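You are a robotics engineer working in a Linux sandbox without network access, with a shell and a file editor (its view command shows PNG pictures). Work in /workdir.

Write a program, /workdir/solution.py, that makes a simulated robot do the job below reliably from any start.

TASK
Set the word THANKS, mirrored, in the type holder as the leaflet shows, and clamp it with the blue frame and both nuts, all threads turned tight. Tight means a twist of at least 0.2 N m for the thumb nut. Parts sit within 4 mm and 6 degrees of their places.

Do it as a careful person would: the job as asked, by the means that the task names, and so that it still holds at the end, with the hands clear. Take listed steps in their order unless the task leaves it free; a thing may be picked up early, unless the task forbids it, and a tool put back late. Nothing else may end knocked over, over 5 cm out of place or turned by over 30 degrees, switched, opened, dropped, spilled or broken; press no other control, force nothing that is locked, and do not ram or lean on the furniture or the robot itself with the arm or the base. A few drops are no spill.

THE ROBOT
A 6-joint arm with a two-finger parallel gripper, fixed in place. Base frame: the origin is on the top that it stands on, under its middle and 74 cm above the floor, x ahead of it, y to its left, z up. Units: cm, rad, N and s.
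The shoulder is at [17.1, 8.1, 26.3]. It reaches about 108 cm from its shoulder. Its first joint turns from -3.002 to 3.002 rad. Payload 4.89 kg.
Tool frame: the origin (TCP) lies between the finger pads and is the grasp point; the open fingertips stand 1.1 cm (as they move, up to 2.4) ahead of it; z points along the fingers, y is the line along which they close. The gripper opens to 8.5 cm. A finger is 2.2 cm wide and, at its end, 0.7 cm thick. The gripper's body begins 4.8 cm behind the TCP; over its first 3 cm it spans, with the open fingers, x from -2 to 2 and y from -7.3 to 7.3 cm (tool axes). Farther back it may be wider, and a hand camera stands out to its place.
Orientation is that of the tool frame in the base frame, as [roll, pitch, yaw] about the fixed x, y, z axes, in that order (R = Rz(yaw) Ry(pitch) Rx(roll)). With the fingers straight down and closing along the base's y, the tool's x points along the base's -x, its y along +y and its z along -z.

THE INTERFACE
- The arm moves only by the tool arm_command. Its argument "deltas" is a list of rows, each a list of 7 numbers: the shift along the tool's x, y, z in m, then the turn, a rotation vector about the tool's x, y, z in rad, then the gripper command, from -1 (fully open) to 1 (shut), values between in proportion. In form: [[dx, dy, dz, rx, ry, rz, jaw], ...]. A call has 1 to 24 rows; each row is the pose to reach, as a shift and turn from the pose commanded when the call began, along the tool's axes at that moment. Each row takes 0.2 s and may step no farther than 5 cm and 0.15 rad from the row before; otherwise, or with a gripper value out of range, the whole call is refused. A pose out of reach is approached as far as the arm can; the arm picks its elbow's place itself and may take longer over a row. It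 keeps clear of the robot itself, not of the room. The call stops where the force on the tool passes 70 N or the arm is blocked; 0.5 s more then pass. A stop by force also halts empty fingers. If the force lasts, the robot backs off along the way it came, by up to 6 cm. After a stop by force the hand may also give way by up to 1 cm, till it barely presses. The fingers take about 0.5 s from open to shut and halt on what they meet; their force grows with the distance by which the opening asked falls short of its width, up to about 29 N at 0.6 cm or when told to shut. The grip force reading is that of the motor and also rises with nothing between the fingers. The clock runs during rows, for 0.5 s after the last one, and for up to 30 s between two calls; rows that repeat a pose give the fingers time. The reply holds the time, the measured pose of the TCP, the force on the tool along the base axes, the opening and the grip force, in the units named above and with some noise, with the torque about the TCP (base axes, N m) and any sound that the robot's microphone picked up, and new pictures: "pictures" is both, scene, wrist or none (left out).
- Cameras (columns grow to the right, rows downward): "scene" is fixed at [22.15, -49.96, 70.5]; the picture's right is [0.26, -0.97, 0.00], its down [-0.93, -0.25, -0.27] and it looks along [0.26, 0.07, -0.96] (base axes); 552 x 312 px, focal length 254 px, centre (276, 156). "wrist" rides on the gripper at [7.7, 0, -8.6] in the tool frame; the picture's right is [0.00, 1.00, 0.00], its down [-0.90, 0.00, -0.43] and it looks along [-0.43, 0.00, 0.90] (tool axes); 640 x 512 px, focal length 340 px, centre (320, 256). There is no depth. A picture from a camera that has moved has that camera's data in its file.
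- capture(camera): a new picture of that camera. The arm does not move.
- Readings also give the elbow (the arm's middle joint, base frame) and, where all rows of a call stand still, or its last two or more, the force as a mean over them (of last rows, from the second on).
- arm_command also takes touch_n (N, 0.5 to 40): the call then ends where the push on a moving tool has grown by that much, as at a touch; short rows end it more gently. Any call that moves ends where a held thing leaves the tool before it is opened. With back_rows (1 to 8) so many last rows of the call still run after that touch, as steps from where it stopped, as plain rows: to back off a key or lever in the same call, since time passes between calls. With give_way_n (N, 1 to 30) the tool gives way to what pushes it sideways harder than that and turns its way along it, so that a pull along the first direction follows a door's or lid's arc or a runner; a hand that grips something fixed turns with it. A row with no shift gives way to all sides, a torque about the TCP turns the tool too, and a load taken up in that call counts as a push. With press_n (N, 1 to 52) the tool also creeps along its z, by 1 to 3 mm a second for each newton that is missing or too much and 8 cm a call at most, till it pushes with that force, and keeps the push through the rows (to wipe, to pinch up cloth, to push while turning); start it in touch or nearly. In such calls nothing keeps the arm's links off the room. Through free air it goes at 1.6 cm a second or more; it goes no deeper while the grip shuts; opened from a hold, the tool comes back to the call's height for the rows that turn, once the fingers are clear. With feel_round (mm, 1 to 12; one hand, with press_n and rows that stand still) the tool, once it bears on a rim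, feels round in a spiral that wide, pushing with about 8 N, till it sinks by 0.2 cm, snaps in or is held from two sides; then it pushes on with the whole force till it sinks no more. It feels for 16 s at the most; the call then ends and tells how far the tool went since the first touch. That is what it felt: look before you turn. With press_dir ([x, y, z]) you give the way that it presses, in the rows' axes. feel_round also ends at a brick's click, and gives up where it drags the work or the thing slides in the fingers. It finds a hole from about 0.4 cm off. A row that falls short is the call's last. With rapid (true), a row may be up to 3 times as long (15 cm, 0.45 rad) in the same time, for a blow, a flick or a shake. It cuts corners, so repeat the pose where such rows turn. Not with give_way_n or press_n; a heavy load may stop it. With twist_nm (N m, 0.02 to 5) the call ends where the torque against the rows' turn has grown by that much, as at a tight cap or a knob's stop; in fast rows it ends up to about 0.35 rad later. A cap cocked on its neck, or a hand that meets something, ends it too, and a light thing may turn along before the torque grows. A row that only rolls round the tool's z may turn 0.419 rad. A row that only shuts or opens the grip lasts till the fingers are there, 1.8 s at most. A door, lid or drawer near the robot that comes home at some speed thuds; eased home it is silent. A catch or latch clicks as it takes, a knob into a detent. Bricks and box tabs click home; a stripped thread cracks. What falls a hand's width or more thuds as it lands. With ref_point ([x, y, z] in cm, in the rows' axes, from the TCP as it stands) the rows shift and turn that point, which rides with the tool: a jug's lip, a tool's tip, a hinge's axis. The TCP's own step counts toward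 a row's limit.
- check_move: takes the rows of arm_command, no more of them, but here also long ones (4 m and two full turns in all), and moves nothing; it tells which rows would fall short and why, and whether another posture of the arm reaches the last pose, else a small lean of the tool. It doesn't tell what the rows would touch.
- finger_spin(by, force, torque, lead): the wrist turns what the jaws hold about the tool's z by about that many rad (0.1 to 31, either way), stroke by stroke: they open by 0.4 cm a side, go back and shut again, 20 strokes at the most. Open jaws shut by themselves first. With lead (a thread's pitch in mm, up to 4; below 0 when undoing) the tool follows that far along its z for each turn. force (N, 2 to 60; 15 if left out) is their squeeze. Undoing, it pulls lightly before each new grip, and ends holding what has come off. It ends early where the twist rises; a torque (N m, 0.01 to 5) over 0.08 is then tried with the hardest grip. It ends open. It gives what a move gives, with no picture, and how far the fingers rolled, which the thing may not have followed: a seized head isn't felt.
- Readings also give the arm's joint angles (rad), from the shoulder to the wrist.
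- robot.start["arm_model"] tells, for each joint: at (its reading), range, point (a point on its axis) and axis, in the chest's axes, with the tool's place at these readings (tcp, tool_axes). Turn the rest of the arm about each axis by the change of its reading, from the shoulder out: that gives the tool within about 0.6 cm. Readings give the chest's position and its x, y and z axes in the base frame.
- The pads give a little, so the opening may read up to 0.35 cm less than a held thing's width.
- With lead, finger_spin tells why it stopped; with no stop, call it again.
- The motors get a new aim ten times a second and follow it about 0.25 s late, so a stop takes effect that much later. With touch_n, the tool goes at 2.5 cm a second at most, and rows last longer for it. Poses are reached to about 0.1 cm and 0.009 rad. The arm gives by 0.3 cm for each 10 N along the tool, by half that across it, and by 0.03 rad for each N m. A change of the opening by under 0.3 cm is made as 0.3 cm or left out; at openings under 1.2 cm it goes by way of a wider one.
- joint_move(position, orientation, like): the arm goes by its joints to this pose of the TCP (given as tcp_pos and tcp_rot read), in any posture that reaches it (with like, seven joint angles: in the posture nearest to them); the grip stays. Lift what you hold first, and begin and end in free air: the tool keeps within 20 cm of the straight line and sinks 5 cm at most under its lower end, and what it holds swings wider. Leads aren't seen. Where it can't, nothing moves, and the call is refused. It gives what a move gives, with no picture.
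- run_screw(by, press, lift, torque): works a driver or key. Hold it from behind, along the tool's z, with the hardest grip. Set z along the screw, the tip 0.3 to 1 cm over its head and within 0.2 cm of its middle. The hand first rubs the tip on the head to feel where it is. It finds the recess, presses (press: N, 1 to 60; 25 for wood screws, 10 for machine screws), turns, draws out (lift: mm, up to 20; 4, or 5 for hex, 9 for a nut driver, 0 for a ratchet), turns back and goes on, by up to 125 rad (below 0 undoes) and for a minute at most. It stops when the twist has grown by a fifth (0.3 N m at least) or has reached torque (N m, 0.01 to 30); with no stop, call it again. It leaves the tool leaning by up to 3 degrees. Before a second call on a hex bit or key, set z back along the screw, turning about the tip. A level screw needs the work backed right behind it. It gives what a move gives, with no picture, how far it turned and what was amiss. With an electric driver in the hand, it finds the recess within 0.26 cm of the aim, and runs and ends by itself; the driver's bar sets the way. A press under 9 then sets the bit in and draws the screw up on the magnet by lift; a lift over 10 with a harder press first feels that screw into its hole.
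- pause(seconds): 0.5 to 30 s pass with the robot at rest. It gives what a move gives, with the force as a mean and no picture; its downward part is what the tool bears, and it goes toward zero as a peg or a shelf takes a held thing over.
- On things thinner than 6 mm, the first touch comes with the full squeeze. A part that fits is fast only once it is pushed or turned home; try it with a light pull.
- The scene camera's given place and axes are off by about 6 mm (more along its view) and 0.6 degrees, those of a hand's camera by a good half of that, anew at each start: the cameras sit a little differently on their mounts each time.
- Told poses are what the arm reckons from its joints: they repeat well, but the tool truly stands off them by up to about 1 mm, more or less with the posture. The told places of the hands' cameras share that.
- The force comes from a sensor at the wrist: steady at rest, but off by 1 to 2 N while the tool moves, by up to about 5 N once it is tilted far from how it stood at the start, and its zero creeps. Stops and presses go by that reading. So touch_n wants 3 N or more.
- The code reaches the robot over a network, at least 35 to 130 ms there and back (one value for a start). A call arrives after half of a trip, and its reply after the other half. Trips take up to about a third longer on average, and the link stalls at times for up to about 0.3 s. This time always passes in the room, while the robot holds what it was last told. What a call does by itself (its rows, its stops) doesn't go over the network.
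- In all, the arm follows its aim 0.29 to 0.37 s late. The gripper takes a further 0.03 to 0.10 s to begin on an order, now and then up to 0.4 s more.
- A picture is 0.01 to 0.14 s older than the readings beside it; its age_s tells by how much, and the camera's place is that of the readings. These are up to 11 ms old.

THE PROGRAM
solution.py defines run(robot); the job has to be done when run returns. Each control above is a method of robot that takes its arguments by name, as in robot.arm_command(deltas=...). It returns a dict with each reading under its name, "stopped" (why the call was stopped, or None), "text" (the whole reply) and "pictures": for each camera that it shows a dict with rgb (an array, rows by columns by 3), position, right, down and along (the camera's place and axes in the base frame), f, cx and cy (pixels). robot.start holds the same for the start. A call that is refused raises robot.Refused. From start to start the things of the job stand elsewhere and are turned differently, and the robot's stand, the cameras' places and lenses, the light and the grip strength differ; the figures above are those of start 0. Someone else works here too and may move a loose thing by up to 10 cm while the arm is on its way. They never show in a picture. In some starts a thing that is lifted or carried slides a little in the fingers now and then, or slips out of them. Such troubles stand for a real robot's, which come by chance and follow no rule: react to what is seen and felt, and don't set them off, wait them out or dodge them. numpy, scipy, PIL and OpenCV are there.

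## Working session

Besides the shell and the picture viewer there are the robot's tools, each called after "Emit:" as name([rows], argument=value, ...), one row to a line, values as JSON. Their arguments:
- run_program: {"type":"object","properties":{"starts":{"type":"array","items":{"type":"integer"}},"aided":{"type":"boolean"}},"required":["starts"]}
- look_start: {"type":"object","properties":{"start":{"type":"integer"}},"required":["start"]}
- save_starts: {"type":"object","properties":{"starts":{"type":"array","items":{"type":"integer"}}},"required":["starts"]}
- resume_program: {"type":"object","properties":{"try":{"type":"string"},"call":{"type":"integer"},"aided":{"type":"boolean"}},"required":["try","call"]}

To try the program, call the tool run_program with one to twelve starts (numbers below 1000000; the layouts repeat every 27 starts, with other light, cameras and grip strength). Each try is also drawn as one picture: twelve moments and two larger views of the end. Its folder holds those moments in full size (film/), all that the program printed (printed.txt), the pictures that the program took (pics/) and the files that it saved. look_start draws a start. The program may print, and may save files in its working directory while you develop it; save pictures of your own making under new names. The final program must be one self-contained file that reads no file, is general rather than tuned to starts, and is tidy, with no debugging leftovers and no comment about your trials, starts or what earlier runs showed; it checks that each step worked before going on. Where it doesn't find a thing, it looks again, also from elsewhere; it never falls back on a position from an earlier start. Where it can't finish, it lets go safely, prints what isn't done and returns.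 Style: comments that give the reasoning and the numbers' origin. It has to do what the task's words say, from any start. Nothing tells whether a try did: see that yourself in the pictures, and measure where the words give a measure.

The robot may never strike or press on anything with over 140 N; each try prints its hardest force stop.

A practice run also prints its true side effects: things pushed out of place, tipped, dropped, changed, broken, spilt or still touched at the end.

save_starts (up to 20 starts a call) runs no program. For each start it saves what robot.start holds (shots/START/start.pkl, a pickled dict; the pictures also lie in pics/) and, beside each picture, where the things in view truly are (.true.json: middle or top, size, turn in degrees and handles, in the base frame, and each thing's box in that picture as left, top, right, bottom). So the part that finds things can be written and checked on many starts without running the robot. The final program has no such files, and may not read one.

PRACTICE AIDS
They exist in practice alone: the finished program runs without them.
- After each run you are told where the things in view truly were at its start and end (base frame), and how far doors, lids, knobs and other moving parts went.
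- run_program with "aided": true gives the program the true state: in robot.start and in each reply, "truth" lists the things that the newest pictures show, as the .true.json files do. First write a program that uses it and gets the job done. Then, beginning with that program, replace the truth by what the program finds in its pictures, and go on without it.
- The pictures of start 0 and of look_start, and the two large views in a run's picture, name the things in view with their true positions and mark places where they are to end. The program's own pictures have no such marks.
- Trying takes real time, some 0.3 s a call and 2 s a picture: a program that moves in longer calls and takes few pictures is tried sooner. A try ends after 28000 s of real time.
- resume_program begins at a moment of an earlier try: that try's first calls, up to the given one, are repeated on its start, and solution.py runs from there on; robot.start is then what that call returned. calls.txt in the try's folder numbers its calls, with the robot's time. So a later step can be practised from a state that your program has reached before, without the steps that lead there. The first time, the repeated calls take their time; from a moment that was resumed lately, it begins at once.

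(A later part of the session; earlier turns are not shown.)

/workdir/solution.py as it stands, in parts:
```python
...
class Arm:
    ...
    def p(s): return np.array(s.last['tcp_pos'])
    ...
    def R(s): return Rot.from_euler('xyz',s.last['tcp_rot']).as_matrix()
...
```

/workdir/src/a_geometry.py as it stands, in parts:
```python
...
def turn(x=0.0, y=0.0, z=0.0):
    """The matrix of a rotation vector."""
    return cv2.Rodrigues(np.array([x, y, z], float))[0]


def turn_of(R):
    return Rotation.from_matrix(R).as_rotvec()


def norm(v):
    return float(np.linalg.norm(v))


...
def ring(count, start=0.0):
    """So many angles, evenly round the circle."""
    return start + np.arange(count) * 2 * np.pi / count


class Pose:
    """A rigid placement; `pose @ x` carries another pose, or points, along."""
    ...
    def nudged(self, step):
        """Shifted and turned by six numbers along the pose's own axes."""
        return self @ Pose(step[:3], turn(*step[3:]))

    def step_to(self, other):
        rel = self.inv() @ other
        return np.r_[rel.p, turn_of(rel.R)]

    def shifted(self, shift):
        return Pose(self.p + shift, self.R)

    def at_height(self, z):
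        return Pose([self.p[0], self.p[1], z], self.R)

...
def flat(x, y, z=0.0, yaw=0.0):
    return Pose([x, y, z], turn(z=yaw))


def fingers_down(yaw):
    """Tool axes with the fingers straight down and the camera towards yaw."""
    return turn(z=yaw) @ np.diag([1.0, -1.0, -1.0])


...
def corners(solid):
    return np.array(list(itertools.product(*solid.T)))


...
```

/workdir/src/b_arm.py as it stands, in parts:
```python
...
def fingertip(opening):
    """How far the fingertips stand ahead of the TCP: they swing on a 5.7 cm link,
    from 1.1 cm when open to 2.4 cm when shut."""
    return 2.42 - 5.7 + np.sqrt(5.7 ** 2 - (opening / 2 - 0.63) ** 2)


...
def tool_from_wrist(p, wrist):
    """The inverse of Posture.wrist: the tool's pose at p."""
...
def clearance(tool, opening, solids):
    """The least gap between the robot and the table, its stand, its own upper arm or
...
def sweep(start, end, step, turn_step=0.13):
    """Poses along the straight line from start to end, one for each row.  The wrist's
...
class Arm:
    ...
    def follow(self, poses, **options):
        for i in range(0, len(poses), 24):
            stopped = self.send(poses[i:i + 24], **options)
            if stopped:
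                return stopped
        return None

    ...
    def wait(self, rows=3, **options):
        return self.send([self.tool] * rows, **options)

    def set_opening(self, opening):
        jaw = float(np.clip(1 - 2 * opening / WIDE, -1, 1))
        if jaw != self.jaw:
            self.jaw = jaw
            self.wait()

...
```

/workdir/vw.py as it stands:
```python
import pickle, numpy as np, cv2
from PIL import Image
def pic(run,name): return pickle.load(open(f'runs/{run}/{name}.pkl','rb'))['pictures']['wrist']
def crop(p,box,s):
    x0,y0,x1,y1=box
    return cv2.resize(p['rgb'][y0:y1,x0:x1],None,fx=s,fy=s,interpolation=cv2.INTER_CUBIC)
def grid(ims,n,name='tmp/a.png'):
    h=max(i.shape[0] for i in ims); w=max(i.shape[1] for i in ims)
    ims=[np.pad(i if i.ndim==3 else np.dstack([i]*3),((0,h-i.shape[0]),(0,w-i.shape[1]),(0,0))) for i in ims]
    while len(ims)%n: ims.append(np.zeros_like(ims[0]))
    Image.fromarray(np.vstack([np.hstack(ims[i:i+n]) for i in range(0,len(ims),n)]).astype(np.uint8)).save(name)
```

```bash
cd /workdir; cat > src/c_parts.py <<'E'
# ---------------------------------------------------------------- the parts
# All sizes were measured by fitting these outlines to close pictures from many sides.

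def outline(points, z, spacing, margin=0.0):
    """Samples (place, direction) along a closed polygon at height z."""
    points = np.array(points, float)
    rows = []
    for a, b in zip(points, np.roll(points, -1, axis=0)):
        length = norm(b - a)
        count = int(round((length - 2 * margin) / spacing))
        for t in (np.arange(count) + 0.5) / max(count, 1):
            rows.append([*(a + (b - a) * (margin + t * (length - 2 * margin)) / length), z, *((b - a) / length), 0])
    return np.array(rows)


def rectangle(hx, hy):
    return [(hx, hy), (-hx, hy), (-hx, -hy), (hx, -hy)]


def circle(x, radius, z, count):
    return np.array([[x + radius * np.cos(a), radius * np.sin(a), z, -np.sin(a), np.cos(a), 0] for a in ring(count)])


def uprights(hx, hy, heights):
    return np.array([[x, y, z, 0, 0, 1] for x, y in rectangle(hx, hy) for z in heights])


def walls(outer_x, outer_y, inner_x, inner_y, z):
    """A plate with a rectangular opening, as four boxes."""
    return ([box(outer_x, (s * inner_y, s * outer_y), z) for s in (1, -1)]
            + [box((s * inner_x, s * outer_x), outer_y, z) for s in (1, -1)])


class Shape:
    """A part's edges and the boxes that it fills.  `bold` edges are plain in any light
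    and lead the fit; `bright` edges are bold ones with the brighter side to their left."""

    def __init__(self, solids, bold=(), fine=(), bright=()):
        groups = [(g, kind) for kind, gs in enumerate((fine, bold, bright)) for g in gs]
        self.edges = np.vstack([g for g, _ in groups])
        self.kind = np.concatenate([[kind] * len(g) for g, kind in groups])
        self.solids = self.hides = solids


POCKET_X, POCKET_Y, POCKET_FLOOR, PLATE_TOP = 6.53, 1.55, 0.8, 1.4
STUD_X, STUD_TOP = 10.45, 3.2
HOLDER = Shape(
    [box(12.4, 2.9, (0, 0.75)), box(1.15, (3, 4.7), (0, 2.1)), box(1.05, (4.7, 13.5), (0, 2.3))]
    + walls(12.07, 2.11, POCKET_X, POCKET_Y, (0, PLATE_TOP))
    + [box((s * STUD_X - 0.3, s * STUD_X + 0.3), 0.3, (0, 3.1)) for s in (1, -1)],
    bold=[outline(rectangle(12.47, 2.93), 0.76, 0.4, 0.25)],
    fine=[outline(rectangle(12.07, 2.11), PLATE_TOP, 0.5, 0.25)]
    + [outline(rectangle(POCKET_X, POCKET_Y), z, 0.35, 0.2) for z in (PLATE_TOP, POCKET_FLOOR)]
    + [circle(s * STUD_X, 0.195, 3.13, 10) for s in (1, -1)])

FRAME_THICK, FRAME_REST = 0.5, 1.2
FRAME = Shape(
    walls(11.8, 2.0, 6.57, 1.16, (0, 0.43)),
    bold=[outline(rectangle(11.87, 2.02), 0.44, 0.4, 0.25), outline(rectangle(6.57, 1.16), 0.44, 0.35, 0.2)],
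    fine=[outline(rectangle(11.8, 2.0), 0, 0.5, 0.25), outline(rectangle(6.57, 1.16), 0, 0.5, 0.2)]
    + [circle(s * STUD_X, 0.336, 0.44, 14) for s in (1, -1)])

NUT_RADIUS, NUT_HIGH = 1.29, 1.3
NUT = Shape([box(NUT_RADIUS, NUT_RADIUS, (0, NUT_HIGH))],
            bold=[circle(0, NUT_RADIUS, NUT_HIGH, 40), circle(0, 0.32, NUT_HIGH, 20)])
NUT.hides = []

BOARD_FLOOR = 0.8   # the wooden board; the rims on two of its sides are 1.2 high
BOARD = Shape([box(10.5, 9.5, (0, BOARD_FLOOR))] + [box((s * 9.8, s * 10.5), 9.5, (0, 1.2)) for s in (1, -1)],
              bold=[outline(rectangle(10.5, 9.5), 0.9, 0.8, 0.5)])

# The leaflet stands on its front edge, along x, and leans back towards +y on two props.
LEAFLET_SHEET = Pose(R=turn(x=-np.arctan2(16, 26.5)))
LEAFLET_SOLIDS = [(LEAFLET_SHEET, box(21, (0, 0.6), (0, 31))), (Pose(), box(21, (0, 19.3), (0, 0.5))),
                  (Pose(), box(15, (6, 19.3), (0, 9))), (Pose(), box(15, (11, 19.3), (0, 18)))]

# The faces of the type, mirrored as they are cast, in tenths of a mm; the head is
# towards +y.  Outlines run anticlockwise, the A's hole clockwise.
HALF_S = [(-57, 50), (-34, 33), (-25, 44), (-14, 49), (0, 51), (12, 50), (22, 46), (30, 37), (30, 30), (22, 22),
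          (13, 18), (-24, 12), (-42, 2), (-56, -13), (-62, -33), (-56, -54), (-40, -71), (-22, -79), (0, -82),
          (24, -78), (45, -67)]
FACES = {
    "S": [HALF_S + [(-x, -y) for x, y in HALF_S]],
    "K": [[(-79, 82), (-3, 12), (-79, -77), (-79, -82), (-42, -82), (21, -9), (48, -33), (48, -82), (79, -82),
           (79, 82), (48, 82), (48, 10), (-35, 82)]],
    "N": [[(94, 82), (53, 82), (-63, -45), (-63, 82), (-94, 82), (-94, -82), (-53, -82), (63, 45), (63, -82),
           (94, -82)]],
    "A": [[(-20, 82), (-85, -82), (-52, -82), (-37, -47), (37, -47), (52, -82), (85, -82), (20, 82)],
          [(0, 50), (25, -16), (-25, -16)]],
    "H": [[(90, 82), (58, 82), (58, 15), (-58, 15), (-58, 82), (-90, 82), (-90, -82), (-58, -82), (-58, -15),
           (58, -15), (58, -82), (90, -82)]],
    "T": [[(74, 82), (-74, 82), (-74, 51), (-16, 51), (-16, -82), (16, -82), (16, 51), (74, 51)]],
    "E": [[(59, 82), (-59, 82), (-59, 51), (27, 51), (27, 15), (-44, 15), (-44, -16), (27, -16), (27, -51),
           (-59, -51), (-59, -82), (59, -82)]],
    "L": [[(54, 82), (22, 82), (22, -51), (-54, -51), (-54, -82), (54, -82)]],
}
FOOT_Y, FOOT_HIGH, BODY_Y, FACE_Z = 1.5, 0.6, 1.1, 2.5


class Sort(Shape):
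    """A piece of type: a foot that fills the pocket's width, a narrower body that the
    frame's window goes over, and, but for the spacer, a raised face on a dark ground."""

    def __init__(self, name, width, top):
        self.name, self.half, self.top = name, width / 2, top
        self.face = [np.array(line) / 100 for line in FACES.get(name, [])]
        self.reversible = name not in ("K", "A", "T", "E", "L")   # the same after half a turn
        h = self.half
        body = [outline(rectangle(h, FOOT_Y - 0.01), z, 0.2, 0.15) for z in (0.03, FOOT_HIGH - 0.03)]
        body += [outline(rectangle(h - 0.01, BODY_Y - 0.01), top - 0.06, 0.2, 0.15),
                 uprights(h - 0.01, BODY_Y - 0.01, np.arange(0.85, top - 0.2, 0.2)),
                 uprights(h - 0.01, FOOT_Y - 0.01, (0.2, 0.4))]
        solids = [box(h, FOOT_Y, (0, FOOT_HIGH)), box(h, BODY_Y, (0, top))]
        if self.face:
            super().__init__(solids, fine=body, bright=[outline(line, FACE_Z, 0.14) for line in self.face])
        else:
            super().__init__(solids, bold=body)
        self.hides = [box(h - 0.02, FOOT_Y - 0.02, (0.04, FOOT_HIGH - 0.04)),
                      box(h - 0.02, BODY_Y - 0.02, (0.04, top - 0.07))]


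SORTS = {name: Sort(name, width, 2.3) for name, width in
         dict(S=1.58, K=1.9, N=2.18, A=2.0, H=2.1, T=1.79, E=1.5, L=1.4).items()}
SORTS["spacer"] = Sort("spacer", 1.2, 2.1)
BRASS = Sort("brass", 1.9, 2.35)   # a letter whose face cannot be seen
ROW = ["S", "K", "N", "A", "H", "T", "spacer"]   # along the holder's x; the handle is towards +y


def placed(pose, solids):
    return [(pose, solid) for solid in solids]


E
cat > src/d_camera.py <<'E'
# ---------------------------------------------------------------- the hand camera

CAMERA_TILT = np.arctan2(0.43, 0.9025)
TOLD_MOUNT = Pose([7.68, 0, -8.6], turn(y=-CAMERA_TILT) @ turn(z=np.pi / 2))


def hand_boxes(opening):
    """What the camera sees of the fingers and their links, in the tool frame."""
    o, tip = opening / 2, fingertip(opening)
    parts = [(1.1, (o, o + 0.7), (tip - 4.3, tip)), (1.1, (o + 0.3, o + 1.25), (tip - 4.3, tip - 1.2)),
             (1.6, (o, o + 2.4), (tip - 7, tip - 3.9)), (1.6, (o, o + 4), (-7.5, tip - 4.7)),
             (1.6, (o, 7.3), (-7.5, -4.5)), (2.0, (0, o), (-7.5, -5.2))]
    return [box(x, (s * y[0], s * y[1]), z) for x, y, z in parts for s in (1, -1)]


def hidden(points, eye, solids):
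    """Which points have a box between them and the eye."""
    out = np.zeros(len(points), bool)
    for pose, solid in solids:
        start, way = (points - pose.p) @ pose.R, (eye - points) @ pose.R + 1e-9
        low, high = (solid[0] + 0.004 - start) / way, (solid[1] - 0.004 - start) / way
        enter, leave = np.minimum(low, high).max(1), np.maximum(low, high).min(1)
        out |= (enter < leave) & (leave > 0) & (enter < 1)
    return out


class View:
    """A picture of the hand camera and where it was taken."""

    def __init__(self, picture, tool, opening, mount):
        self.image = picture["rgb"].astype(np.float32)
        self.f, self.centre = picture["f"], np.array([picture["cx"], picture["cy"]]) - 0.5
        self.size = np.array(self.image.shape[1::-1])
        self.tool, self.hand = tool, placed(tool, hand_boxes(opening))
        self.remount(mount)

    def remount(self, mount):
        self.camera = self.tool @ mount

    def project(self, points):
        q = (np.asarray(points) - self.camera.p) @ self.camera.R
        return self.centre + self.f * q[..., :2] / np.maximum(q[..., 2:], 0.5)

    def ray(self, pixel):
        return self.camera.R @ np.r_[(np.asarray(pixel) - self.centre) / self.f, 1.0]

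    def on_level(self, pixel, z):
        ray = self.ray(pixel)
        return self.camera.p + ray * (z - self.camera.p[2]) / ray[2]

    def in_picture(self, pixels, margin=4):
        return ((pixels > margin) & (pixels < self.size - 1 - margin)).all(-1)

    def shows(self, point, hiders=()):
        point = np.reshape(point, (1, 3))
        return bool(self.in_picture(self.project(point), 15)[0]
                    and not hidden(point, self.camera.p, self.hand + list(hiders))[0])

    def sample(self, pixels, image=None, method=cv2.INTER_LINEAR):
        pixels = pixels.astype(np.float32)
        return cv2.remap(self.image if image is None else image, pixels[..., 0], pixels[..., 1], method,
                         borderMode=cv2.BORDER_REPLICATE)

    def cover(self, solids, grow=0):
        """The mask of the pixels that these boxes fill."""
        mask = np.zeros(self.image.shape[:2], np.uint8)
        for pose, solid in solids:
            hull = cv2.convexHull(np.round(self.project(pose @ corners(solid)) * 8).astype(np.int32))
            cv2.fillConvexPoly(mask, hull, 1, shift=3)
        return cv2.dilate(mask, np.ones((2 * grow + 1,) * 2, np.uint8)).astype(bool)


class Match:
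    """A shape's edges looked up in a view, within `reach` pixels across each edge."""

    def __init__(self, view, shape, pose, reach, hiders=(), least_kind=0):
        points, ways = pose @ shape.edges[:, :3], shape.edges[:, 3:] @ pose.R.T
        pixels = view.project(points)
        keep = (shape.kind >= least_kind) & view.in_picture(pixels, reach + 3)
        keep &= ~hidden(points, view.camera.p, placed(pose, shape.hides) + view.hand + list(hiders))
        points, ways, pixels, self.kind = points[keep], ways[keep], pixels[keep], shape.kind[keep]
        self.miss = self.weight = np.zeros(0)
        self.by_pose = self.by_camera = np.zeros((0, 6))
        if not keep.any():
            return
        along = view.project(points + 0.01 * ways) - pixels
        along /= np.linalg.norm(along, axis=1, keepdims=True) + 1e-9
        across = np.c_[along[:, 1], -along[:, 0]]   # to the left of the edge, as seen
        steps = np.arange(-reach - 2, reach + 2.01, 0.5)
        line = pixels[:, None] + steps[None, :, None] * across[:, None]
        profile = sum(view.sample(line + side * along[:, None], method=cv2.INTER_CUBIC) for side in (-1.2, 0, 1.2)) / 3
        # On a root scale an edge in the shade counts about as much as one in the light.
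        slope = 2 * gaussian_filter1d(profile, 1.2, axis=1, order=1, mode="nearest")
        strength = np.where(self.kind[:, None] == 2, slope.sum(2) / np.sqrt(3), np.linalg.norm(slope, axis=2))
        inner = strength[:, 1:-1]
        peaks = (inner >= strength[:, :-2]) & (inner > strength[:, 2:]) & (abs(steps[1:-1]) <= reach)
        merit = inner * peaks * np.exp(-(steps[1:-1] / reach) ** 2)
        rows, best = np.arange(len(points)), merit.argmax(1) + 1
        a, b, c = (strength[rows, best + i] for i in (-1, 0, 1))
        found = merit.max(1) > 0
        self.miss = np.where(found, steps[best] + 0.25 * (a - c) / np.minimum(a - 2 * b + c, -1e-6), 0.0)
        self.weight = found * np.clip((b - 2) / (2 + 0.08 * profile.mean((1, 2))), 0, 1)
        # How the edge moves across itself with a shift and turn of the part or the camera.
        q = (points - view.camera.p) @ view.camera.R
        g = view.f / q[:, 2:] * np.c_[across, -(across * q[:, :2]).sum(1) / q[:, 2]]
        self.by_camera = -np.c_[g, np.cross(q, g)]
        g = g @ view.camera.R.T
        self.by_pose = np.c_[g, np.cross(points - pose.p, g)]

    def agreement(self):
        """For each edge sample: 1 where a clear edge lies right on it."""
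        return self.weight * np.exp(-(self.miss / 1.0) ** 2)


def robust_step(slopes, misses, weights, offset, spread, reach):
    """The least-squares step that outliers cannot pull far; `offset` is how far the
    unknowns already are from what was expected, within about `spread`."""
    step, scale = np.zeros(len(spread)), max(0.5, reach / 3)
    for i in range(4):
        # Neighbouring samples err together, so each counts as good to a pixel only.
        w = weights / (1 + ((misses - slopes @ step) / (scale * (2 if i == 0 else 1))) ** 2)
        step = np.linalg.solve(slopes.T @ (slopes * w[:, None]) + np.diag(1 / spread ** 2),
                               slopes.T @ (w * misses) - offset / spread ** 2)
    return step


def lying(shift, turning):
    """How well a thing's pose is known when it lies on a level of known height."""
    return np.array([shift, shift, 1e-3, 1e-4, 1e-4, turning])


def fit(views, shape, start, spread, reaches, hiders=(), axes=np.eye(3)):
    """Pull a shape onto the edges in the views, the search narrowing as `reaches` says.
    `spread` is the start's uncertainty along and about `axes`.  Returns the pose and
    the share of the bold edges that were met."""
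    pose, basis = start, np.kron(np.eye(2), axes)
    for reach in reaches:
        matches = [Match(view, shape, pose, reach, hiders, int(reach > 3)) for view in views]
        offset = np.r_[pose.p - start.p, turn_of(pose.R @ start.R.T)] @ basis
        step = basis @ robust_step(
            np.vstack([m.by_pose for m in matches]) @ basis, np.concatenate([m.miss for m in matches]),
            np.concatenate([m.weight for m in matches]), offset, np.asarray(spread, float), reach)
        pose = Pose(pose.p + step[:3], turn(*step[3:]) @ pose.R)
    met = np.concatenate([Match(view, shape, pose, 2, hiders, 1).agreement() for view in views])
    return pose, float(met.mean()) if len(met) >= 12 else 0.0


def calibrate(views, things):
    """Find the camera's true place on the hand, which is some 5 mm off the told one.
    `things` are pairs of shape and rough pose, lying at known heights; only the right
    mount makes all views agree on them.  Returns the mount and the things' poses."""
    mount, poses = TOLD_MOUNT, [pose for _, pose in things]
    spread = np.r_[[0.4] * 3, [0.008] * 3, np.tile(lying(3.0, 0.3), len(things))]
    for reach in (16, 12, 8, 6, 4, 3, 2, 2):
        slopes, misses, weights = [], [], []
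        for view in views:
            view.remount(mount)
            for i, (shape, _) in enumerate(things):
                m = Match(view, shape, poses[i], reach, least_kind=int(reach > 3))
                block = np.zeros((len(m.miss), len(spread)))
                block[:, :6], block[:, 6 + 6 * i:12 + 6 * i] = m.by_camera, m.by_pose
                slopes.append(block)
                misses.append(m.miss)
                weights.append(m.weight)
        offset = np.r_[TOLD_MOUNT.step_to(mount), np.zeros(6 * len(things))]
        step = robust_step(np.vstack(slopes), np.concatenate(misses), np.concatenate(weights), offset, spread, reach)
        mount = mount.nudged(step[:6])
        poses = [Pose(pose.p + s[:3], turn(*s[3:]) @ pose.R) for pose, s in zip(poses, step[6:].reshape(-1, 6))]
    for view in views:
        view.remount(mount)
    return mount, poses


E
cat > dev.py <<'E'
"""offline helpers"""
import glob, pickle, os, sys, time
from PIL import Image
from vw import grid
src=''.join(open(f).read() for f in sorted(glob.glob('/workdir/src/*.py')))
exec(compile(src,'solution_all','exec'))
def load(f,mount=None):
    d=pickle.load(open(f,'rb'))
    tool=Pose(d['tcp_pos'],Rotation.from_euler('xyz',d['tcp_rot']).as_matrix())
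    v=View(d['pictures']['wrist'],tool,d['opening'],mount or TOLD_MOUNT); v.d=d; v.name=f
    return v
def gam(a): return (255*(np.clip(a,0,255)/255.)**0.75).astype(np.uint8)
def overlay(v,items,s=2,bx=None):
    x0,y0,x1,y1=bx or (0,0,640,512)
    im=cv2.resize(gam(v.image[y0:y1,x0:x1]),None,fx=s,fy=s,interpolation=cv2.INTER_CUBIC)
    for shape,pose in items:
        P=pose@shape.edges[:,:3]; P=P[~hidden(P,v.camera.p,placed(pose,shape.hides)+v.hand)]
        for u in (v.project(P)-[x0,y0]+0.5)*s-0.5:
            if abs(u).max()<1e4: cv2.circle(im,(int(u[0]*16),int(u[1]*16)),8,(255,0,0),-1,cv2.LINE_AA,4)
    return im
def around(v,p,h=50):
    u=np.clip(v.project(p).astype(int),h,[640-h,512-h]); return (u[0]-h,u[1]-h,u[0]+h,u[1]+h)
E
cat > rec.py <<'E'


# ---- development recorder
import pickle as _pk
class _Rec:
    def __init__(s,r): s.r=r; s.n=0; s.start=r.start; s.Refused=r.Refused; s.tag=''
    def __getattr__(s,name):
        f=getattr(s.r,name)
        def g(**kw):
            out=f(**kw); s.n+=1
            if out.get('pictures') and 'tcp_pos' in out:
                _pk.dump(dict(out),open(f'v{s.n:04d}{s.tag}.pkl','wb')); s.tag=''
            return out
        return g
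E
cat > exp1.py <<'E'

def run(robot):
    robot=_Rec(robot); arm=Arm(robot); T={}
    def look(tag):
        robot.tag='_'+tag; arm.wait(2,pictures='wrist')
        for t in arm.reply['truth']: T[t['name'] if 'nut' not in t['name'] else ('nut',round(t['centre'][0]/3),round(t['centre'][1]/3))]=t
    arm.line(arm.tool.at_height(33))
    for i,(x,y,z,yaw,lean) in enumerate([(26,-58,32,0,0.35),(22,-68,29,0,0),(27,-22,28,0,0),(44,-22,28,0.4,0),(44,-60,28,0,0),(38,-76,26,2.0,0.25),(16,-78,29,1.57,0.25)]):
        tool=Pose([x,y,z],fingers_down(yaw)@turn(y=-lean))
        assert clearance(tool,8.5,[])>0,i
        s=arm.line(tool,4.5)
        if s: print(i,s)
        look(f's{i}')
    L=T['leaflet']; lp=flat(*L['centre'][:2],0,deg(L['yaw']))@Pose([0,-9.65,0])
    solids=[(lp@p,b) for p,b in LEAFLET_SOLIDS]
    h=T['type holder']; hp=flat(*h['centre'][:2],0,deg(h['yaw']))@Pose([0,-5.25,0])
    arm.line(Pose([30,-60,29],fingers_down(1.57)),4.5)
    for i,roll in enumerate((-2.3,-0.8,0.8,2.3)):
        tool=tool_from_wrist(hp.p+[0,0,14],[0,0,roll])
        if clearance(tool,8.5,solids)<0: print('skip cal',i); continue
        arm.line(tool,4.5); look(f'c{i}')
    hub=tool_from_wrist(np.array([36,-55,14.]),[0,0,0])
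    def goto(tool):
        for via in ([],[hub]):
            path=[arm.tool]
            for w in via+[tool]: path+=sweep(path[-1],w,4.5)
            if min(clearance(p,4,solids) for p in path[1:])>0: arm.follow(path[1:]); return True
        return False
    arm.set_opening(4.0)
    rng=np.random.default_rng(0)
    names=[k for k in T if (isinstance(k,str) and ('letter' in k or 'spacer' in k) and k[-2:] not in (' e',' l'))]
    names.sort(key=lambda k:-(T[k]['tilt']>0)*10-('spacer' in k)*5-(T[k]['foot_top_z'][0]>0.5)*2-rng.random())
    for k in names[:4]+[k for k in T if not isinstance(k,str)][:1]:
        c=np.array(T[k]['centre']); n=0; used=[]
        for lean in (0,0.2,0.4,0.6):
            for roll in rng.permutation([0,-1.5,1.5,-2.6,2.6]):
                sgn=1 if norm(c[:2]-[6,0])<50 else -1
                for side in (0,0.3):
                    t0=tool_from_wrist(c,[sgn*lean,side,roll]); tool=t0.shifted(np.array([0,0,8.0]))
                    if n<2 and all(abs(roll-u)>1 for u in used) and clearance(tool,4,solids)>0 and goto(tool):
                        look(f"p{(k if isinstance(k,str) else 'nut').split()[-1]}{n}"); n+=1; used.append(roll)
        if n<2: print('few',k,n)
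E
cat src/*.py rec.py exp1.py > solution.py; python3 -c "import solution"
```

```text
(no output)
```

Emit:
run_program(starts=[5,9,10,11,13,14,18,22,17,23,26,2], aided=true)

```text
start 5: the program ran to its end; ended at 111 s after 48 calls; force stops 0; side effects: none; picture: runs/008_start5/film.png
truly, at the start (base frame, cm): type holder middle [24.5, -58.2, 1.6], turned 93.0 degrees; brass letter s middle [21.6, -93.6, 2.1], turned -1.0 degrees; brass letter k middle [28.9, -95.9, 1.0], turned -76.0 degrees; brass letter n middle [16.5, -89.4, 2.1], turned 125.0 degrees; brass letter a middle [40.3, -66.0, 1.3], turned -124.0 degrees; brass letter h middle [40.3, -84.5, 1.3], turned 127.0 degrees; brass letter t middle [37.8, -50.3, 1.3], turned -178.0 degrees; steel spacer middle [43.8, -72.9, 1.1], turned -36.0 degrees; clamp frame middle [27.4, -34.0, 1.5], turned 159.0 degrees; thumb nut middle [48.0, -26.7, 0.7], turned 20.0 degrees; thumb nut middle [36.0, -24.5, 0.7], turned 159.0 degrees; leaflet middle [-4.1, -48.6, 13.3], turned 92.0 degrees; frame rest middle [27.4, -34.0, 0.6], turned 159.0 degrees
truly, at the end (base frame, cm): type holder middle [24.5, -58.2, 1.6], turned 93.0 degrees; brass letter s middle [21.6, -93.6, 2.1], turned -1.0 degrees; brass letter k middle [28.9, -95.9, 1.0], turned -76.0 degrees; brass letter n middle [16.5, -89.4, 2.1], turned 125.0 degrees; brass letter a middle [40.3, -66.0, 1.3], turned -124.0 degrees; brass letter h middle [40.3, -84.5, 1.3], turned 127.0 degrees; brass letter t middle [37.8, -50.3, 1.3], turned -178.0 degrees; steel spacer middle [43.8, -72.9, 1.1], turned -36.0 degrees; clamp frame middle [27.4, -34.0, 1.5], turned 159.0 degrees; thumb nut middle [48.0, -26.7, 0.7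], turned 20.0 degrees; thumb nut middle [36.0, -24.5, 0.7], turned 159.0 degrees; frame rest middle [27.4, -34.0, 0.6], turned 159.0 degrees; nesting box lid middle [26.5, -6.0, 0.7], turned 92.0 degrees; nesting box middle [26.0, 10.5, 1.2], turned 95.0 degrees

start 9: the program ran to its end; ended at 124 s after 52 calls; force stops 0; side effects: none; picture: runs/008_start9/film.png
truly, at the start (base frame, cm): type holder middle [22.9, -53.2, 1.6], turned 101.0 degrees; brass letter s middle [28.2, -91.5, 1.6], turned -18.0 degrees; brass letter k middle [37.3, -62.0, 1.3], turned -142.0 degrees; brass letter n middle [41.6, -93.5, 1.3], turned -78.0 degrees; brass letter a middle [46.6, -80.9, 1.3], turned 164.0 degrees; brass letter h middle [37.1, -91.7, 1.3], turned -172.0 degrees; brass letter t middle [45.9, -59.4, 1.3], turned -85.0 degrees; steel spacer middle [15.1, -76.3, 1.1], turned -68.0 degrees; clamp frame middle [31.5, -30.5, 1.5], turned -156.0 degrees; thumb nut middle [40.5, -50.3, 0.7], turned -39.0 degrees; thumb nut middle [47.1, -53.1, 0.7], turned -176.0 degrees; frame rest middle [31.5, -30.5, 0.6], turned -156.0 degrees; nesting box lid middle [26.5, -1.0, 0.7], turned 92.0 degrees
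truly, at the end (base frame, cm): type holder middle [22.9, -53.2, 1.6], turned 101.0 degrees; brass letter s middle [28.2, -91.5, 1.6], turned -18.0 degrees; brass letter k middle [37.3, -62.0, 1.3], turned -142.0 degrees; brass letter n middle [41.6, -93.5, 1.3], turned -78.0 degrees; brass letter a middle [46.6, -80.9, 1.3], turned 164.0 degrees; brass letter h middle [37.1, -91.7, 1.3], turned -172.0 degrees; brass letter t middle [45.9, -59.4, 1.3], turned -85.0 degrees; steel spacer middle [15.1, -76.3, 1.1], turned -68.0 degrees; clamp frame middle [31.5, -30.5, 1.5], turned -156.0 degrees; thumb nut middle [40.5, -50.3, 0.7], turned -39.0 degrees; thumb nut middle [47.1, -53.1, 0.7], turned -176.0 degrees; frame rest middle [31.5, -30.5, 0.6], turned -156.0 degrees; brass letter e middle [36.9, -80.5, 2.1], turned 90.0 degrees; type board middle [30.5, -80.5, 0.6], turned 90.0 degrees; brass letter l middle [24.1, -80.5, 2.1], turned 90.0 degrees; leaflet middle [-2.8, -46.8, 13.3], turned 99.0 degrees

start 10: the program ran to its end; ended at 122 s after 52 calls; force stops 0; side effects: none; picture: runs/008_start10/film.png
truly, at the start (base frame, cm): type holder middle [26.0, -52.1, 1.6], turned 89.0 degrees; brass letter s middle [26.1, -68.5, 1.3], turned 130.0 degrees; brass letter k middle [50.1, -49.4, 1.3], turned 63.0 degrees; brass letter n middle [20.6, -88.5, 1.3], turned 90.0 degrees; brass letter a middle [52.7, -89.7, 1.3], turned 104.0 degrees; brass letter h middle [48.0, -57.9, 1.3], turned -171.0 degrees; brass letter t middle [42.0, -67.6, 1.3], turned 60.0 degrees; steel spacer middle [34.4, -69.0, 0.6], turned -134.0 degrees; clamp frame middle [33.7, -29.2, 1.5], turned -155.0 degrees; thumb nut middle [40.5, -41.2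, 0.7], turned 25.0 degrees; thumb nut middle [41.0, -18.7, 0.7], turned -135.0 degrees
truly, at the end (base frame, cm): type holder middle [26.0, -52.1, 1.6], turned 89.0 degrees; brass letter s middle [26.1, -68.5, 1.3], turned 130.0 degrees; brass letter k middle [50.1, -49.4, 1.3], turned 63.0 degrees; brass letter n middle [20.6, -88.5, 1.3], turned 90.0 degrees; brass letter a middle [52.7, -89.7, 1.3], turned 104.0 degrees; brass letter h middle [48.0, -57.9, 1.3], turned -171.0 degrees; brass letter t middle [42.0, -67.6, 1.3], turned 60.0 degrees; steel spacer middle [34.4, -69.0, 0.6], turned -134.0 degrees; clamp frame middle [33.7, -29.2, 1.5], turned -155.0 degrees; thumb nut middle [40.5, -41.2, 0.7], turned 25.0 degrees; thumb nut middle [41.0, -18.7, 0.7], turned -135.0 degrees; frame rest middle [33.7, -29.2, 0.6], turned -155.0 degrees; leaflet middle [2.7, -50.2, 13.3], turned 100.0 degrees; brass letter e middle [41.9, -80.5, 2.1], turned 90.0 degrees; type board middle [35.5, -80.5, 0.6], turned 90.0 degrees; brass letter l middle [29.1, -80.5, 2.1], turned 90.0 degrees

start 11: the program ran to its end; ended at 115 s after 49 calls; force stops 0; side effects: none; picture: runs/008_start11/film.png
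truly, at the start (base frame, cm): type holder middle [20.1, -56.0, 1.6], turned 93.0 degrees; brass letter s middle [32.1, -91.0, 1.7], turned 176.0 degrees; brass letter k middle [15.7, -82.8, 1.3], turned -155.0 degrees; brass letter n middle [47.4, -80.8, 1.3], turned -87.0 degrees; brass letter a middle [33.9, -43.3, 1.3], turned 57.0 degrees; brass letter h middle [9.9, -89.4, 1.3], turned 168.0 degrees; brass letter t middle [35.5, -60.0, 1.3], turned -43.0 degrees; clamp frame middle [23.5, -34.3, 1.5], turned 177.0 degrees; thumb nut middle [41.5, -34.1, 0.7], turned -92.0 degrees; frame rest middle [23.5, -34.3, 0.6], turned 177.0 degrees; nesting box lid middle [26.5, -1.0, 0.7], turned 92.0 degrees
truly, at the end (base frame, cm): type holder middle [20.1, -56.0, 1.6], turned 93.0 degrees; brass letter s middle [32.1, -91.0, 1.7], turned 176.0 degrees; brass letter k middle [15.7, -82.8, 1.3], turned -155.0 degrees; brass letter n middle [47.4, -80.8, 1.3], turned -87.0 degrees; brass letter a middle [33.9, -43.3, 1.3], turned 57.0 degrees; brass letter h middle [9.9, -89.4, 1.3], turned 168.0 degrees; brass letter t middle [35.5, -60.0, 1.3], turned -43.0 degrees; clamp frame middle [23.5, -34.3, 1.5], turned 177.0 degrees; thumb nut middle [41.5, -34.1, 0.7], turned -92.0 degrees; frame rest middle [23.5, -34.3, 0.6], turned 177.0 degrees; nesting box lid middle [26.5, -1.0, 0.7], turned 92.0 degrees

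start 13: the program ran to its end; ended at 120 s after 51 calls; force stops 0; side effects: none; picture: runs/008_start13/film.png
truly, at the start (base frame, cm): type holder middle [31.7, -34.9, 1.6], turned 180.0 degrees; brass letter s middle [36.5, -49.9, 1.3], turned -88.0 degrees; brass letter k middle [49.7, -52.7, 1.3], turned 168.0 degrees; brass letter n middle [18.5, -71.2, 1.3], turned -83.0 degrees; brass letter a middle [26.9, -53.4, 1.0], turned -75.0 degrees; brass letter h middle [35.3, -64.4, 2.1], turned -131.0 degrees; brass letter t middle [51.6, -37.8, 1.3], turned -30.0 degrees; steel spacer middle [33.5, -46.4, 1.1], turned -90.0 degrees; clamp frame middle [38.8, -20.3, 1.5], turned 178.0 degrees; thumb nut middle [29.2, -6.5, 0.7], turned -67.0 degrees; thumb nut middle [40.9, 0.5, 0.7], turned 25.0 degrees; frame rest middle [38.8, -20.3, 0.6], turned 178.0 degrees; nesting box lid middle [31.5, 14.0, 0.7], turned 92.0 degrees
truly, at the end (base frame, cm): type holder middle [31.7, -34.9, 1.6], turned 180.0 degrees; brass letter s middle [36.5, -49.9, 1.3], turned -88.0 degrees; brass letter k middle [49.7, -52.7, 1.3], turned 168.0 degrees; brass letter n middle [18.5, -71.2, 1.3], turned -83.0 degrees; brass letter a middle [26.9, -53.4, 1.0], turned -75.0 degrees; brass letter h middle [35.3, -64.4, 2.1], turned -131.0 degrees; brass letter t middle [51.6, -37.8, 1.3], turned -30.0 degrees; steel spacer middle [33.5, -46.4, 1.1], turned -90.0 degrees; clamp frame middle [38.8, -20.3, 1.5], turned 178.0 degrees; thumb nut middle [29.2, -6.5, 0.7], turned -67.0 degrees; thumb nut middle [40.9, 0.5, 0.7], turned 25.0 degrees; frame rest middle [38.8, -20.3, 0.6], turned 178.0 degrees; nesting box lid middle [31.5, 14.0, 0.7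], turned 92.0 degrees; nesting box lid middle [39.0, 28.5, 0.7], turned 94.0 degrees; nesting box middle [31.0, 30.5, 1.2], turned 95.0 degrees

start 14: the program ran to its end; ended at 113 s after 48 calls; force stops 0; side effects: none; picture: runs/008_start14/film.png
truly, at the start (base frame, cm): type holder middle [29.6, -48.4, 1.6], turned -5.0 degrees; brass letter s middle [22.8, -68.2, 1.3], turned -70.0 degrees; brass letter k middle [40.8, -91.1, 1.7], turned 158.0 degrees; brass letter n middle [37.9, -75.7, 2.1], turned 75.0 degrees; brass letter a middle [51.1, -65.3, 1.3], turned 24.0 degrees; brass letter h middle [47.5, -83.3, 1.3], turned -177.0 degrees; brass letter t middle [51.9, -71.0, 1.3], turned -11.0 degrees; steel spacer middle [36.7, -65.1, 1.1], turned 167.0 degrees; clamp frame middle [35.1, -31.8, 1.5], turned -178.0 degrees; thumb nut middle [48.8, -53.1, 0.7], turned 113.0 degrees; thumb nut middle [48.9, -23.1, 0.7], turned 132.0 degrees; nesting box lid middle [31.5, -1.0, 0.7], turned 92.0 degrees; frame rest middle [35.1, -31.8, 0.6], turned -178.0 degrees; nesting box lid middle [39.0, 13.5, 0.7], turned 94.0 degrees; nesting box middle [31.0, 15.5, 1.2], turned 95.0 degrees
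truly, at the end (base frame, cm): type holder middle [29.6, -48.4, 1.6], turned -5.0 degrees; brass letter s middle [22.8, -68.2, 1.3], turned -70.0 degrees; brass letter k middle [40.8, -91.1, 1.7], turned 158.0 degrees; brass letter n middle [37.9, -75.7, 2.1], turned 75.0 degrees; brass letter a middle [51.1, -65.3, 1.3], turned 24.0 degrees; brass letter h middle [47.5, -83.3, 1.3], turned -177.0 degrees; brass letter t middle [51.9, -71.0, 1.3], turned -11.0 degrees; steel spacer middle [36.7, -65.1, 1.1], turned 167.0 degrees; clamp frame middle [35.1, -31.8, 1.5], turned -178.0 degrees; thumb nut middle [48.8, -53.1, 0.7], turned 113.0 degrees; thumb nut middle [48.9, -23.1, 0.7], turned 132.0 degrees; frame rest middle [35.1, -31.8, 0.6], turned -178.0 degrees; brass letter e middle [41.9, -80.5, 2.1], turned 90.0 degrees; type board middle [35.5, -80.5, 0.6], turned 90.0 degrees; brass letter l middle [29.1, -80.5, 2.1], turned 90.0 degrees

start 18: the program ran to its end; ended at 124 s after 51 calls; force stops 0; side effects: none; picture: runs/008_start18/film.png
truly, at the start (base frame, cm): type holder middle [21.9, -52.8, 1.6], turned 100.0 degrees; brass letter s middle [40.5, -62.1, 1.3], turned 117.0 degrees; brass letter k middle [36.9, -71.4, 2.1], turned 178.0 degrees; brass letter n middle [22.5, -69.4, 1.7], turned 6.0 degrees; brass letter a middle [15.1, -87.2, 1.3], turned -96.0 degrees; brass letter h middle [45.7, -78.7, 1.3], turned 121.0 degrees; brass letter t middle [35.8, -48.1, 1.3], turned 56.0 degrees; steel spacer middle [40.3, -57.7, 1.1], turned -121.0 degrees; clamp frame middle [37.9, -32.3, 1.5], turned 171.0 degrees; thumb nut middle [20.9, -19.2, 0.7], turned 50.0 degrees; thumb nut middle [30.7, -22.3, 0.7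], turned -119.0 degrees; leaflet middle [-2.8, -50.6, 13.3], turned 93.0 degrees; brass letter l middle [23.3, -80.0, 2.1], turned 90.0 degrees; type board middle [29.7, -80.0, 0.6], turned 90.0 degrees; brass letter e middle [36.1, -80.1, 2.1], turned 90.0 degrees
truly, at the end (base frame, cm): type holder middle [21.9, -52.8, 1.6], turned 100.0 degrees; brass letter s middle [40.5, -62.1, 1.3], turned 117.0 degrees; brass letter k middle [36.9, -71.4, 2.1], turned 178.0 degrees; brass letter n middle [22.5, -69.4, 1.7], turned 6.0 degrees; brass letter a middle [15.1, -87.2, 1.3], turned -96.0 degrees; brass letter h middle [45.7, -78.7, 1.3], turned 121.0 degrees; brass letter t middle [35.8, -48.1, 1.3], turned 56.0 degrees; steel spacer middle [40.3, -57.7, 1.1], turned -121.0 degrees; clamp frame middle [37.9, -32.3, 1.5], turned 171.0 degrees; thumb nut middle [20.9, -19.2, 0.7], turned 50.0 degrees; thumb nut middle [30.7, -22.3, 0.7], turned -119.0 degrees; nesting box lid middle [26.5, -1.0, 0.7], turned 92.0 degrees; frame rest middle [37.9, -32.3, 0.6], turned 171.0 degrees; nesting box lid middle [34.0, 13.5, 0.7], turned 94.0 degrees; leaflet middle [-2.8, -50.6, 13.3], turned 93.0 degrees

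start 22: the program ran to its end; ended at 126 s after 51 calls; force stops 0; side effects: none; picture: runs/008_start22/film.png
truly, at the start (base frame, cm): type holder middle [27.3, -48.2, 1.6], turned 104.0 degrees; brass letter s middle [27.1, -84.6, 2.1], turned 138.0 degrees; brass letter k middle [43.4, -42.3, 1.3], turned -55.0 degrees; brass letter n middle [22.2, -68.3, 1.3], turned 76.0 degrees; brass letter a middle [43.3, -64.8, 1.7], turned 157.0 degrees; brass letter h middle [38.6, -87.7, 1.3], turned 14.0 degrees; brass letter t middle [45.1, -57.9, 1.3], turned 7.0 degrees; steel spacer middle [51.1, -77.9, 1.1], turned -66.0 degrees; clamp frame middle [33.9, -25.6, 1.5], turned -177.0 degrees; thumb nut middle [47.6, -17.4, 0.7], turned -19.0 degrees; thumb nut middle [50.5, -41.9, 0.7], turned 78.0 degrees; frame rest middle [33.9, -25.6, 0.6], turned -177.0 degrees; nesting box lid middle [31.5, 4.0, 0.7], turned 92.0 degrees
truly, at the end (base frame, cm): type holder middle [27.3, -48.2, 1.6], turned 104.0 degrees; brass letter s middle [27.1, -84.6, 2.1], turned 138.0 degrees; brass letter k middle [43.4, -42.3, 1.3], turned -55.0 degrees; brass letter n middle [22.2, -68.3, 1.3], turned 76.0 degrees; brass letter a middle [43.3, -64.8, 1.7], turned 157.0 degrees; brass letter h middle [38.6, -87.7, 1.3], turned 14.0 degrees; brass letter t middle [45.1, -57.9, 1.3], turned 7.0 degrees; steel spacer middle [51.1, -77.9, 1.1], turned -66.0 degrees; clamp frame middle [33.9, -25.6, 1.5], turned -177.0 degrees; thumb nut middle [47.6, -17.4, 0.7], turned -19.0 degrees; thumb nut middle [50.5, -41.9, 0.7], turned 78.0 degrees; frame rest middle [33.9, -25.6, 0.6], turned -177.0 degrees; nesting box lid middle [31.5, 4.0, 0.7],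 turned 92.0 degrees; nesting box lid middle [39.0, 18.5, 0.7], turned 94.0 degrees; nesting box middle [31.0, 20.5, 1.2], turned 95.0 degrees; nesting box middle [23.5, 19.5, 1.6], turned 86.0 degrees

start 17: the program crashed; ended at 2 s after 3 calls; force stops 0; side effects: none; picture: runs/008_start17/film.png
truly, at the start (base frame, cm): type holder middle [18.0, -53.2, 1.6], turned -88.0 degrees; brass letter s middle [12.8, -75.8, 1.3], turned -46.0 degrees; brass letter k middle [30.1, -44.5, 1.3], turned -94.0 degrees; brass letter n middle [41.9, -88.4, 1.3], turned 85.0 degrees; brass letter a middle [18.3, -89.5, 2.1], turned -79.0 degrees; brass letter h middle [43.1, -78.8, 1.3], turned 33.0 degrees; brass letter t middle [34.1, -67.1, 1.3], turned 151.0 degrees; steel spacer middle [2.6, -86.3, 1.1], turned -43.0 degrees; clamp frame middle [29.8, -31.0, 1.5], turned 164.0 degrees; thumb nut middle [19.3, -19.3, 0.7], turned 0.0 degrees; thumb nut middle [30.4, -51.0, 0.7], turned -94.0 degrees; leaflet middle [-5.6, -46.0, 13.3], turned 100.0 degrees
truly, at the end (base frame, cm): type holder middle [18.0, -53.2, 1.6], turned -88.0 degrees; brass letter s middle [12.8, -75.8, 1.3], turned -46.0 degrees; brass letter k middle [30.1, -44.5, 1.3], turned -94.0 degrees; brass letter n middle [41.9, -88.4, 1.3], turned 85.0 degrees; brass letter a middle [18.3, -89.5, 2.1], turned -79.0 degrees; brass letter h middle [43.1, -78.8, 1.3], turned 33.0 degrees; brass letter t middle [34.1, -67.1, 1.3], turned 151.0 degrees; steel spacer middle [2.6, -86.3, 1.1], turned -43.0 degrees; clamp frame middle [29.8, -31.0, 1.5], turned 164.0 degrees; thumb nut middle [19.3, -19.3, 0.7], turned 0.0 degrees; thumb nut middle [30.4, -51.0, 0.7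], turned -94.0 degrees; leaflet middle [-5.6, -46.0, 13.3], turned 100.0 degrees
Traceback (most recent call last):
  File "solution.py", line 602, in run
    s=arm.line(tool,4.5)
  File "solution.py", line 248, in line
    return self.follow(sweep(self.tool, target, step), **options)
           ~~~~~~~~~~~^^^^^^^^^^^^^^^^^^^^^^^^^^^^^^^^^^^^^^^^^^^
  File "solution.py", line 242, in follow
    stopped = self.send(poses[i:i + 24], **options)
  File "solution.py", line 237, in send
    self.reply = self.robot.arm_command(deltas=rows, **options)
                 ~~~~~~~~~~~~~~~~~~~~~~^^^^^^^^^^^^^^^^^^^^^^^^
  File "solution.py", line 587, in g
    out=f(**kw); s.n+=1
Refused: row 1 steps farther than a row can; nothing moved

start 23: the program crashed; ended at 100 s after 47 calls; force stops 0; side effects: none; picture: runs/008_start23/film.png
truly, at the start (base frame, cm): type holder middle [20.9, -65.8, 1.6], turned 81.0 degrees; brass letter s middle [34.7, -66.4, 1.3], turned 90.0 degrees; brass letter k middle [46.3, -55.2, 1.3], turned -6.0 degrees; brass letter n middle [45.8, -91.1, 1.3], turned -79.0 degrees; brass letter a middle [39.4, -60.6, 1.3], turned 129.0 degrees; brass letter h middle [18.5, -89.5, 1.3], turned -89.0 degrees; brass letter t middle [44.8, -80.2, 1.3], turned 158.0 degrees; steel spacer middle [27.4, -97.7, 1.9], turned -168.0 degrees; clamp frame middle [33.6, -41.7, 1.5], turned 153.0 degrees; thumb nut middle [3.3, -41.0, 0.7], turned -86.0 degrees; thumb nut middle [47.6, -61.1, 0.7], turned 127.0 degrees; frame rest middle [33.6, -41.7, 0.6], turned 153.0 degrees; leaflet middle [-3.4, -72.1, 13.3], turned 88.0 degrees; nesting box lid middle [26.5, -11.0, 0.7], turned 92.0 degrees
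truly, at the end (base frame, cm): type holder middle [20.9, -65.8, 1.6], turned 81.0 degrees; brass letter s middle [34.7, -66.4, 1.3], turned 90.0 degrees; brass letter k middle [46.3, -55.2, 1.3], turned -6.0 degrees; brass letter n middle [45.8, -91.1, 1.3], turned -79.0 degrees; brass letter a middle [39.4, -60.6, 1.3], turned 129.0 degrees; brass letter h middle [18.5, -89.5, 1.3], turned -89.0 degrees; brass letter t middle [44.8, -80.2, 1.3], turned 158.0 degrees; steel spacer middle [27.4, -97.7, 1.9], turned -168.0 degrees; clamp frame middle [33.6, -41.7, 1.5], turned 153.0 degrees; thumb nut middle [3.3, -41.0, 0.7], turned -86.0 degrees; thumb nut middle [47.6, -61.1, 0.7], turned 127.0 degrees; frame rest middle [33.6, -41.7, 0.6], turned 153.0 degrees; leaflet middle [-3.4, -72.1, 13.3], turned 88.0 degrees; ribbon reel middle [-27.0, -20.0, 12.4], turned -133.0 degrees; nesting box lid middle [26.5, -11.0, 0.7], turned 92.0 degrees
Traceback (most recent call last):
  File "solution.py", line 631, in run
    if n<2 and all(abs(roll-u)>1 for u in used) and clearance(tool,4,solids)>0 and goto(tool):
                                                                                   ~~~~^^^^^^
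  File "solution.py", line 618, in goto
    if min(clearance(p,4,solids) for p in path[1:])>0: arm.follow(path[1:]); return True
                                                       ~~~~~~~~~~^^^^^^^^^^
  File "solution.py", line 242, in follow
    stopped = self.send(poses[i:i + 24], **options)
  File "solution.py", line 237, in send
    self.reply = self.robot.arm_command(deltas=rows, **options)
                 ~~~~~~~~~~~~~~~~~~~~~~^^^^^^^^^^^^^^^^^^^^^^^^
  File "solution.py", line 587, in g
    out=f(**kw); s.n+=1
Refused: row 1 steps farther than a row can; nothing moved

start 26: the program ran to its end; ended at 121 s after 51 calls; force stops 0; side effects: none; picture: runs/008_start26/film.png
truly, at the start (base frame, cm): type holder middle [25.3, -47.3, 1.6], turned -165.0 degrees; brass letter s middle [22.7, -61.6, 1.3], turned 67.0 degrees; brass letter k middle [45.7, -80.9, 1.3], turned -107.0 degrees; brass letter n middle [43.3, -54.3, 1.3], turned -55.0 degrees; brass letter a middle [43.4, -62.3, 1.3], turned 100.0 degrees; brass letter h middle [22.2, -87.6, 1.3], turned -36.0 degrees; brass letter t middle [15.6, -77.3, 1.3], turned 176.0 degrees; steel spacer middle [12.8, -72.2, 1.1], turned 169.0 degrees; clamp frame middle [20.0, -26.4, 1.5], turned 148.0 degrees; thumb nut middle [46.4, -16.7, 0.7], turned 176.0 degrees; thumb nut middle [41.3, -30.5, 0.7], turned 138.0 degrees; leaflet middle [-4.2, -48.6, 13.3], turned 91.0 degrees
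truly, at the end (base frame, cm): type holder middle [25.3, -47.3, 1.6], turned -165.0 degrees; brass letter s middle [22.7, -61.6, 1.3], turned 67.0 degrees; brass letter k middle [45.7, -80.9, 1.3], turned -107.0 degrees; brass letter n middle [43.3, -54.3, 1.3], turned -55.0 degrees; brass letter a middle [43.4, -62.3, 1.3], turned 100.0 degrees; brass letter h middle [22.2, -87.6, 1.3], turned -36.0 degrees; brass letter t middle [15.6, -77.3, 1.3], turned 176.0 degrees; clamp frame middle [20.0, -26.4, 1.5], turned 148.0 degrees; thumb nut middle [46.4, -16.7, 0.7], turned 176.0 degrees; thumb nut middle [41.3, -30.5, 0.7], turned 138.0 degrees; frame rest middle [20.0, -26.4, 0.6], turned 148.0 degrees; nesting box lid middle [26.5, 4.0, 0.7], turned 92.0 degrees; nesting box middle [26.0, 20.5, 1.2], turned 95.0 degrees

start 2: the program ran to its end; ended at 122 s after 50 calls; force stops 0; side effects: none; picture: runs/008_start2/film.png
truly, at the start (base frame, cm): type holder middle [29.3, -63.8, 1.6], turned -101.0 degrees; brass letter s middle [46.0, -70.8, 1.3], turned 51.0 degrees; brass letter k middle [17.6, -92.1, 1.3], turned 93.0 degrees; brass letter n middle [45.8, -84.8, 1.3], turned -149.0 degrees; brass letter a middle [12.5, -84.3, 1.3], turned 21.0 degrees; brass letter h middle [32.1, -92.6, 2.1], turned -28.0 degrees; brass letter t middle [6.4, -82.4, 1.3], turned 0.0 degrees; steel spacer middle [38.5, -85.5, 1.9], turned 152.0 degrees; clamp frame middle [35.9, -44.7, 1.5], turned 179.0 degrees; thumb nut middle [32.1, -37.6, 0.7], turned -61.0 degrees; thumb nut middle [35.5, -26.2, 0.7], turned -113.0 degrees; frame rest middle [35.9, -44.7, 0.6], turned 179.0 degrees; leaflet middle [-0.2, -58.0, 13.3], turned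 91.0 degrees; nesting box lid middle [26.5, -11.0, 0.7], turned 92.0 degrees
truly, at the end (base frame, cm): type holder middle [29.3, -63.8, 1.6], turned -101.0 degrees; brass letter s middle [46.0, -70.8, 1.3], turned 51.0 degrees; brass letter k middle [17.6, -92.1, 1.3], turned 93.0 degrees; brass letter n middle [45.8, -84.8, 1.3], turned -149.0 degrees; brass letter a middle [12.5, -84.3, 1.3], turned 21.0 degrees; brass letter h middle [32.1, -92.6, 2.1], turned -28.0 degrees; brass letter t middle [6.4, -82.4, 1.3], turned 0.0 degrees; steel spacer middle [38.5, -85.5, 1.9], turned 152.0 degrees; clamp frame middle [35.9, -44.7, 1.5], turned 179.0 degrees; thumb nut middle [32.1, -37.6, 0.7], turned -61.0 degrees; thumb nut middle [35.5, -26.2, 0.7], turned -113.0 degrees; frame rest middle [35.9, -44.7, 0.6], turned 179.0 degrees; nesting box lid middle [26.5, -11.0, 0.7], turned 92.0 degrees; leaflet middle [-0.2, -57.5, 13.3], turned 91.0 degrees; nesting box lid middle [34.0, 3.5, 0.7], turned 94.0 degrees
```

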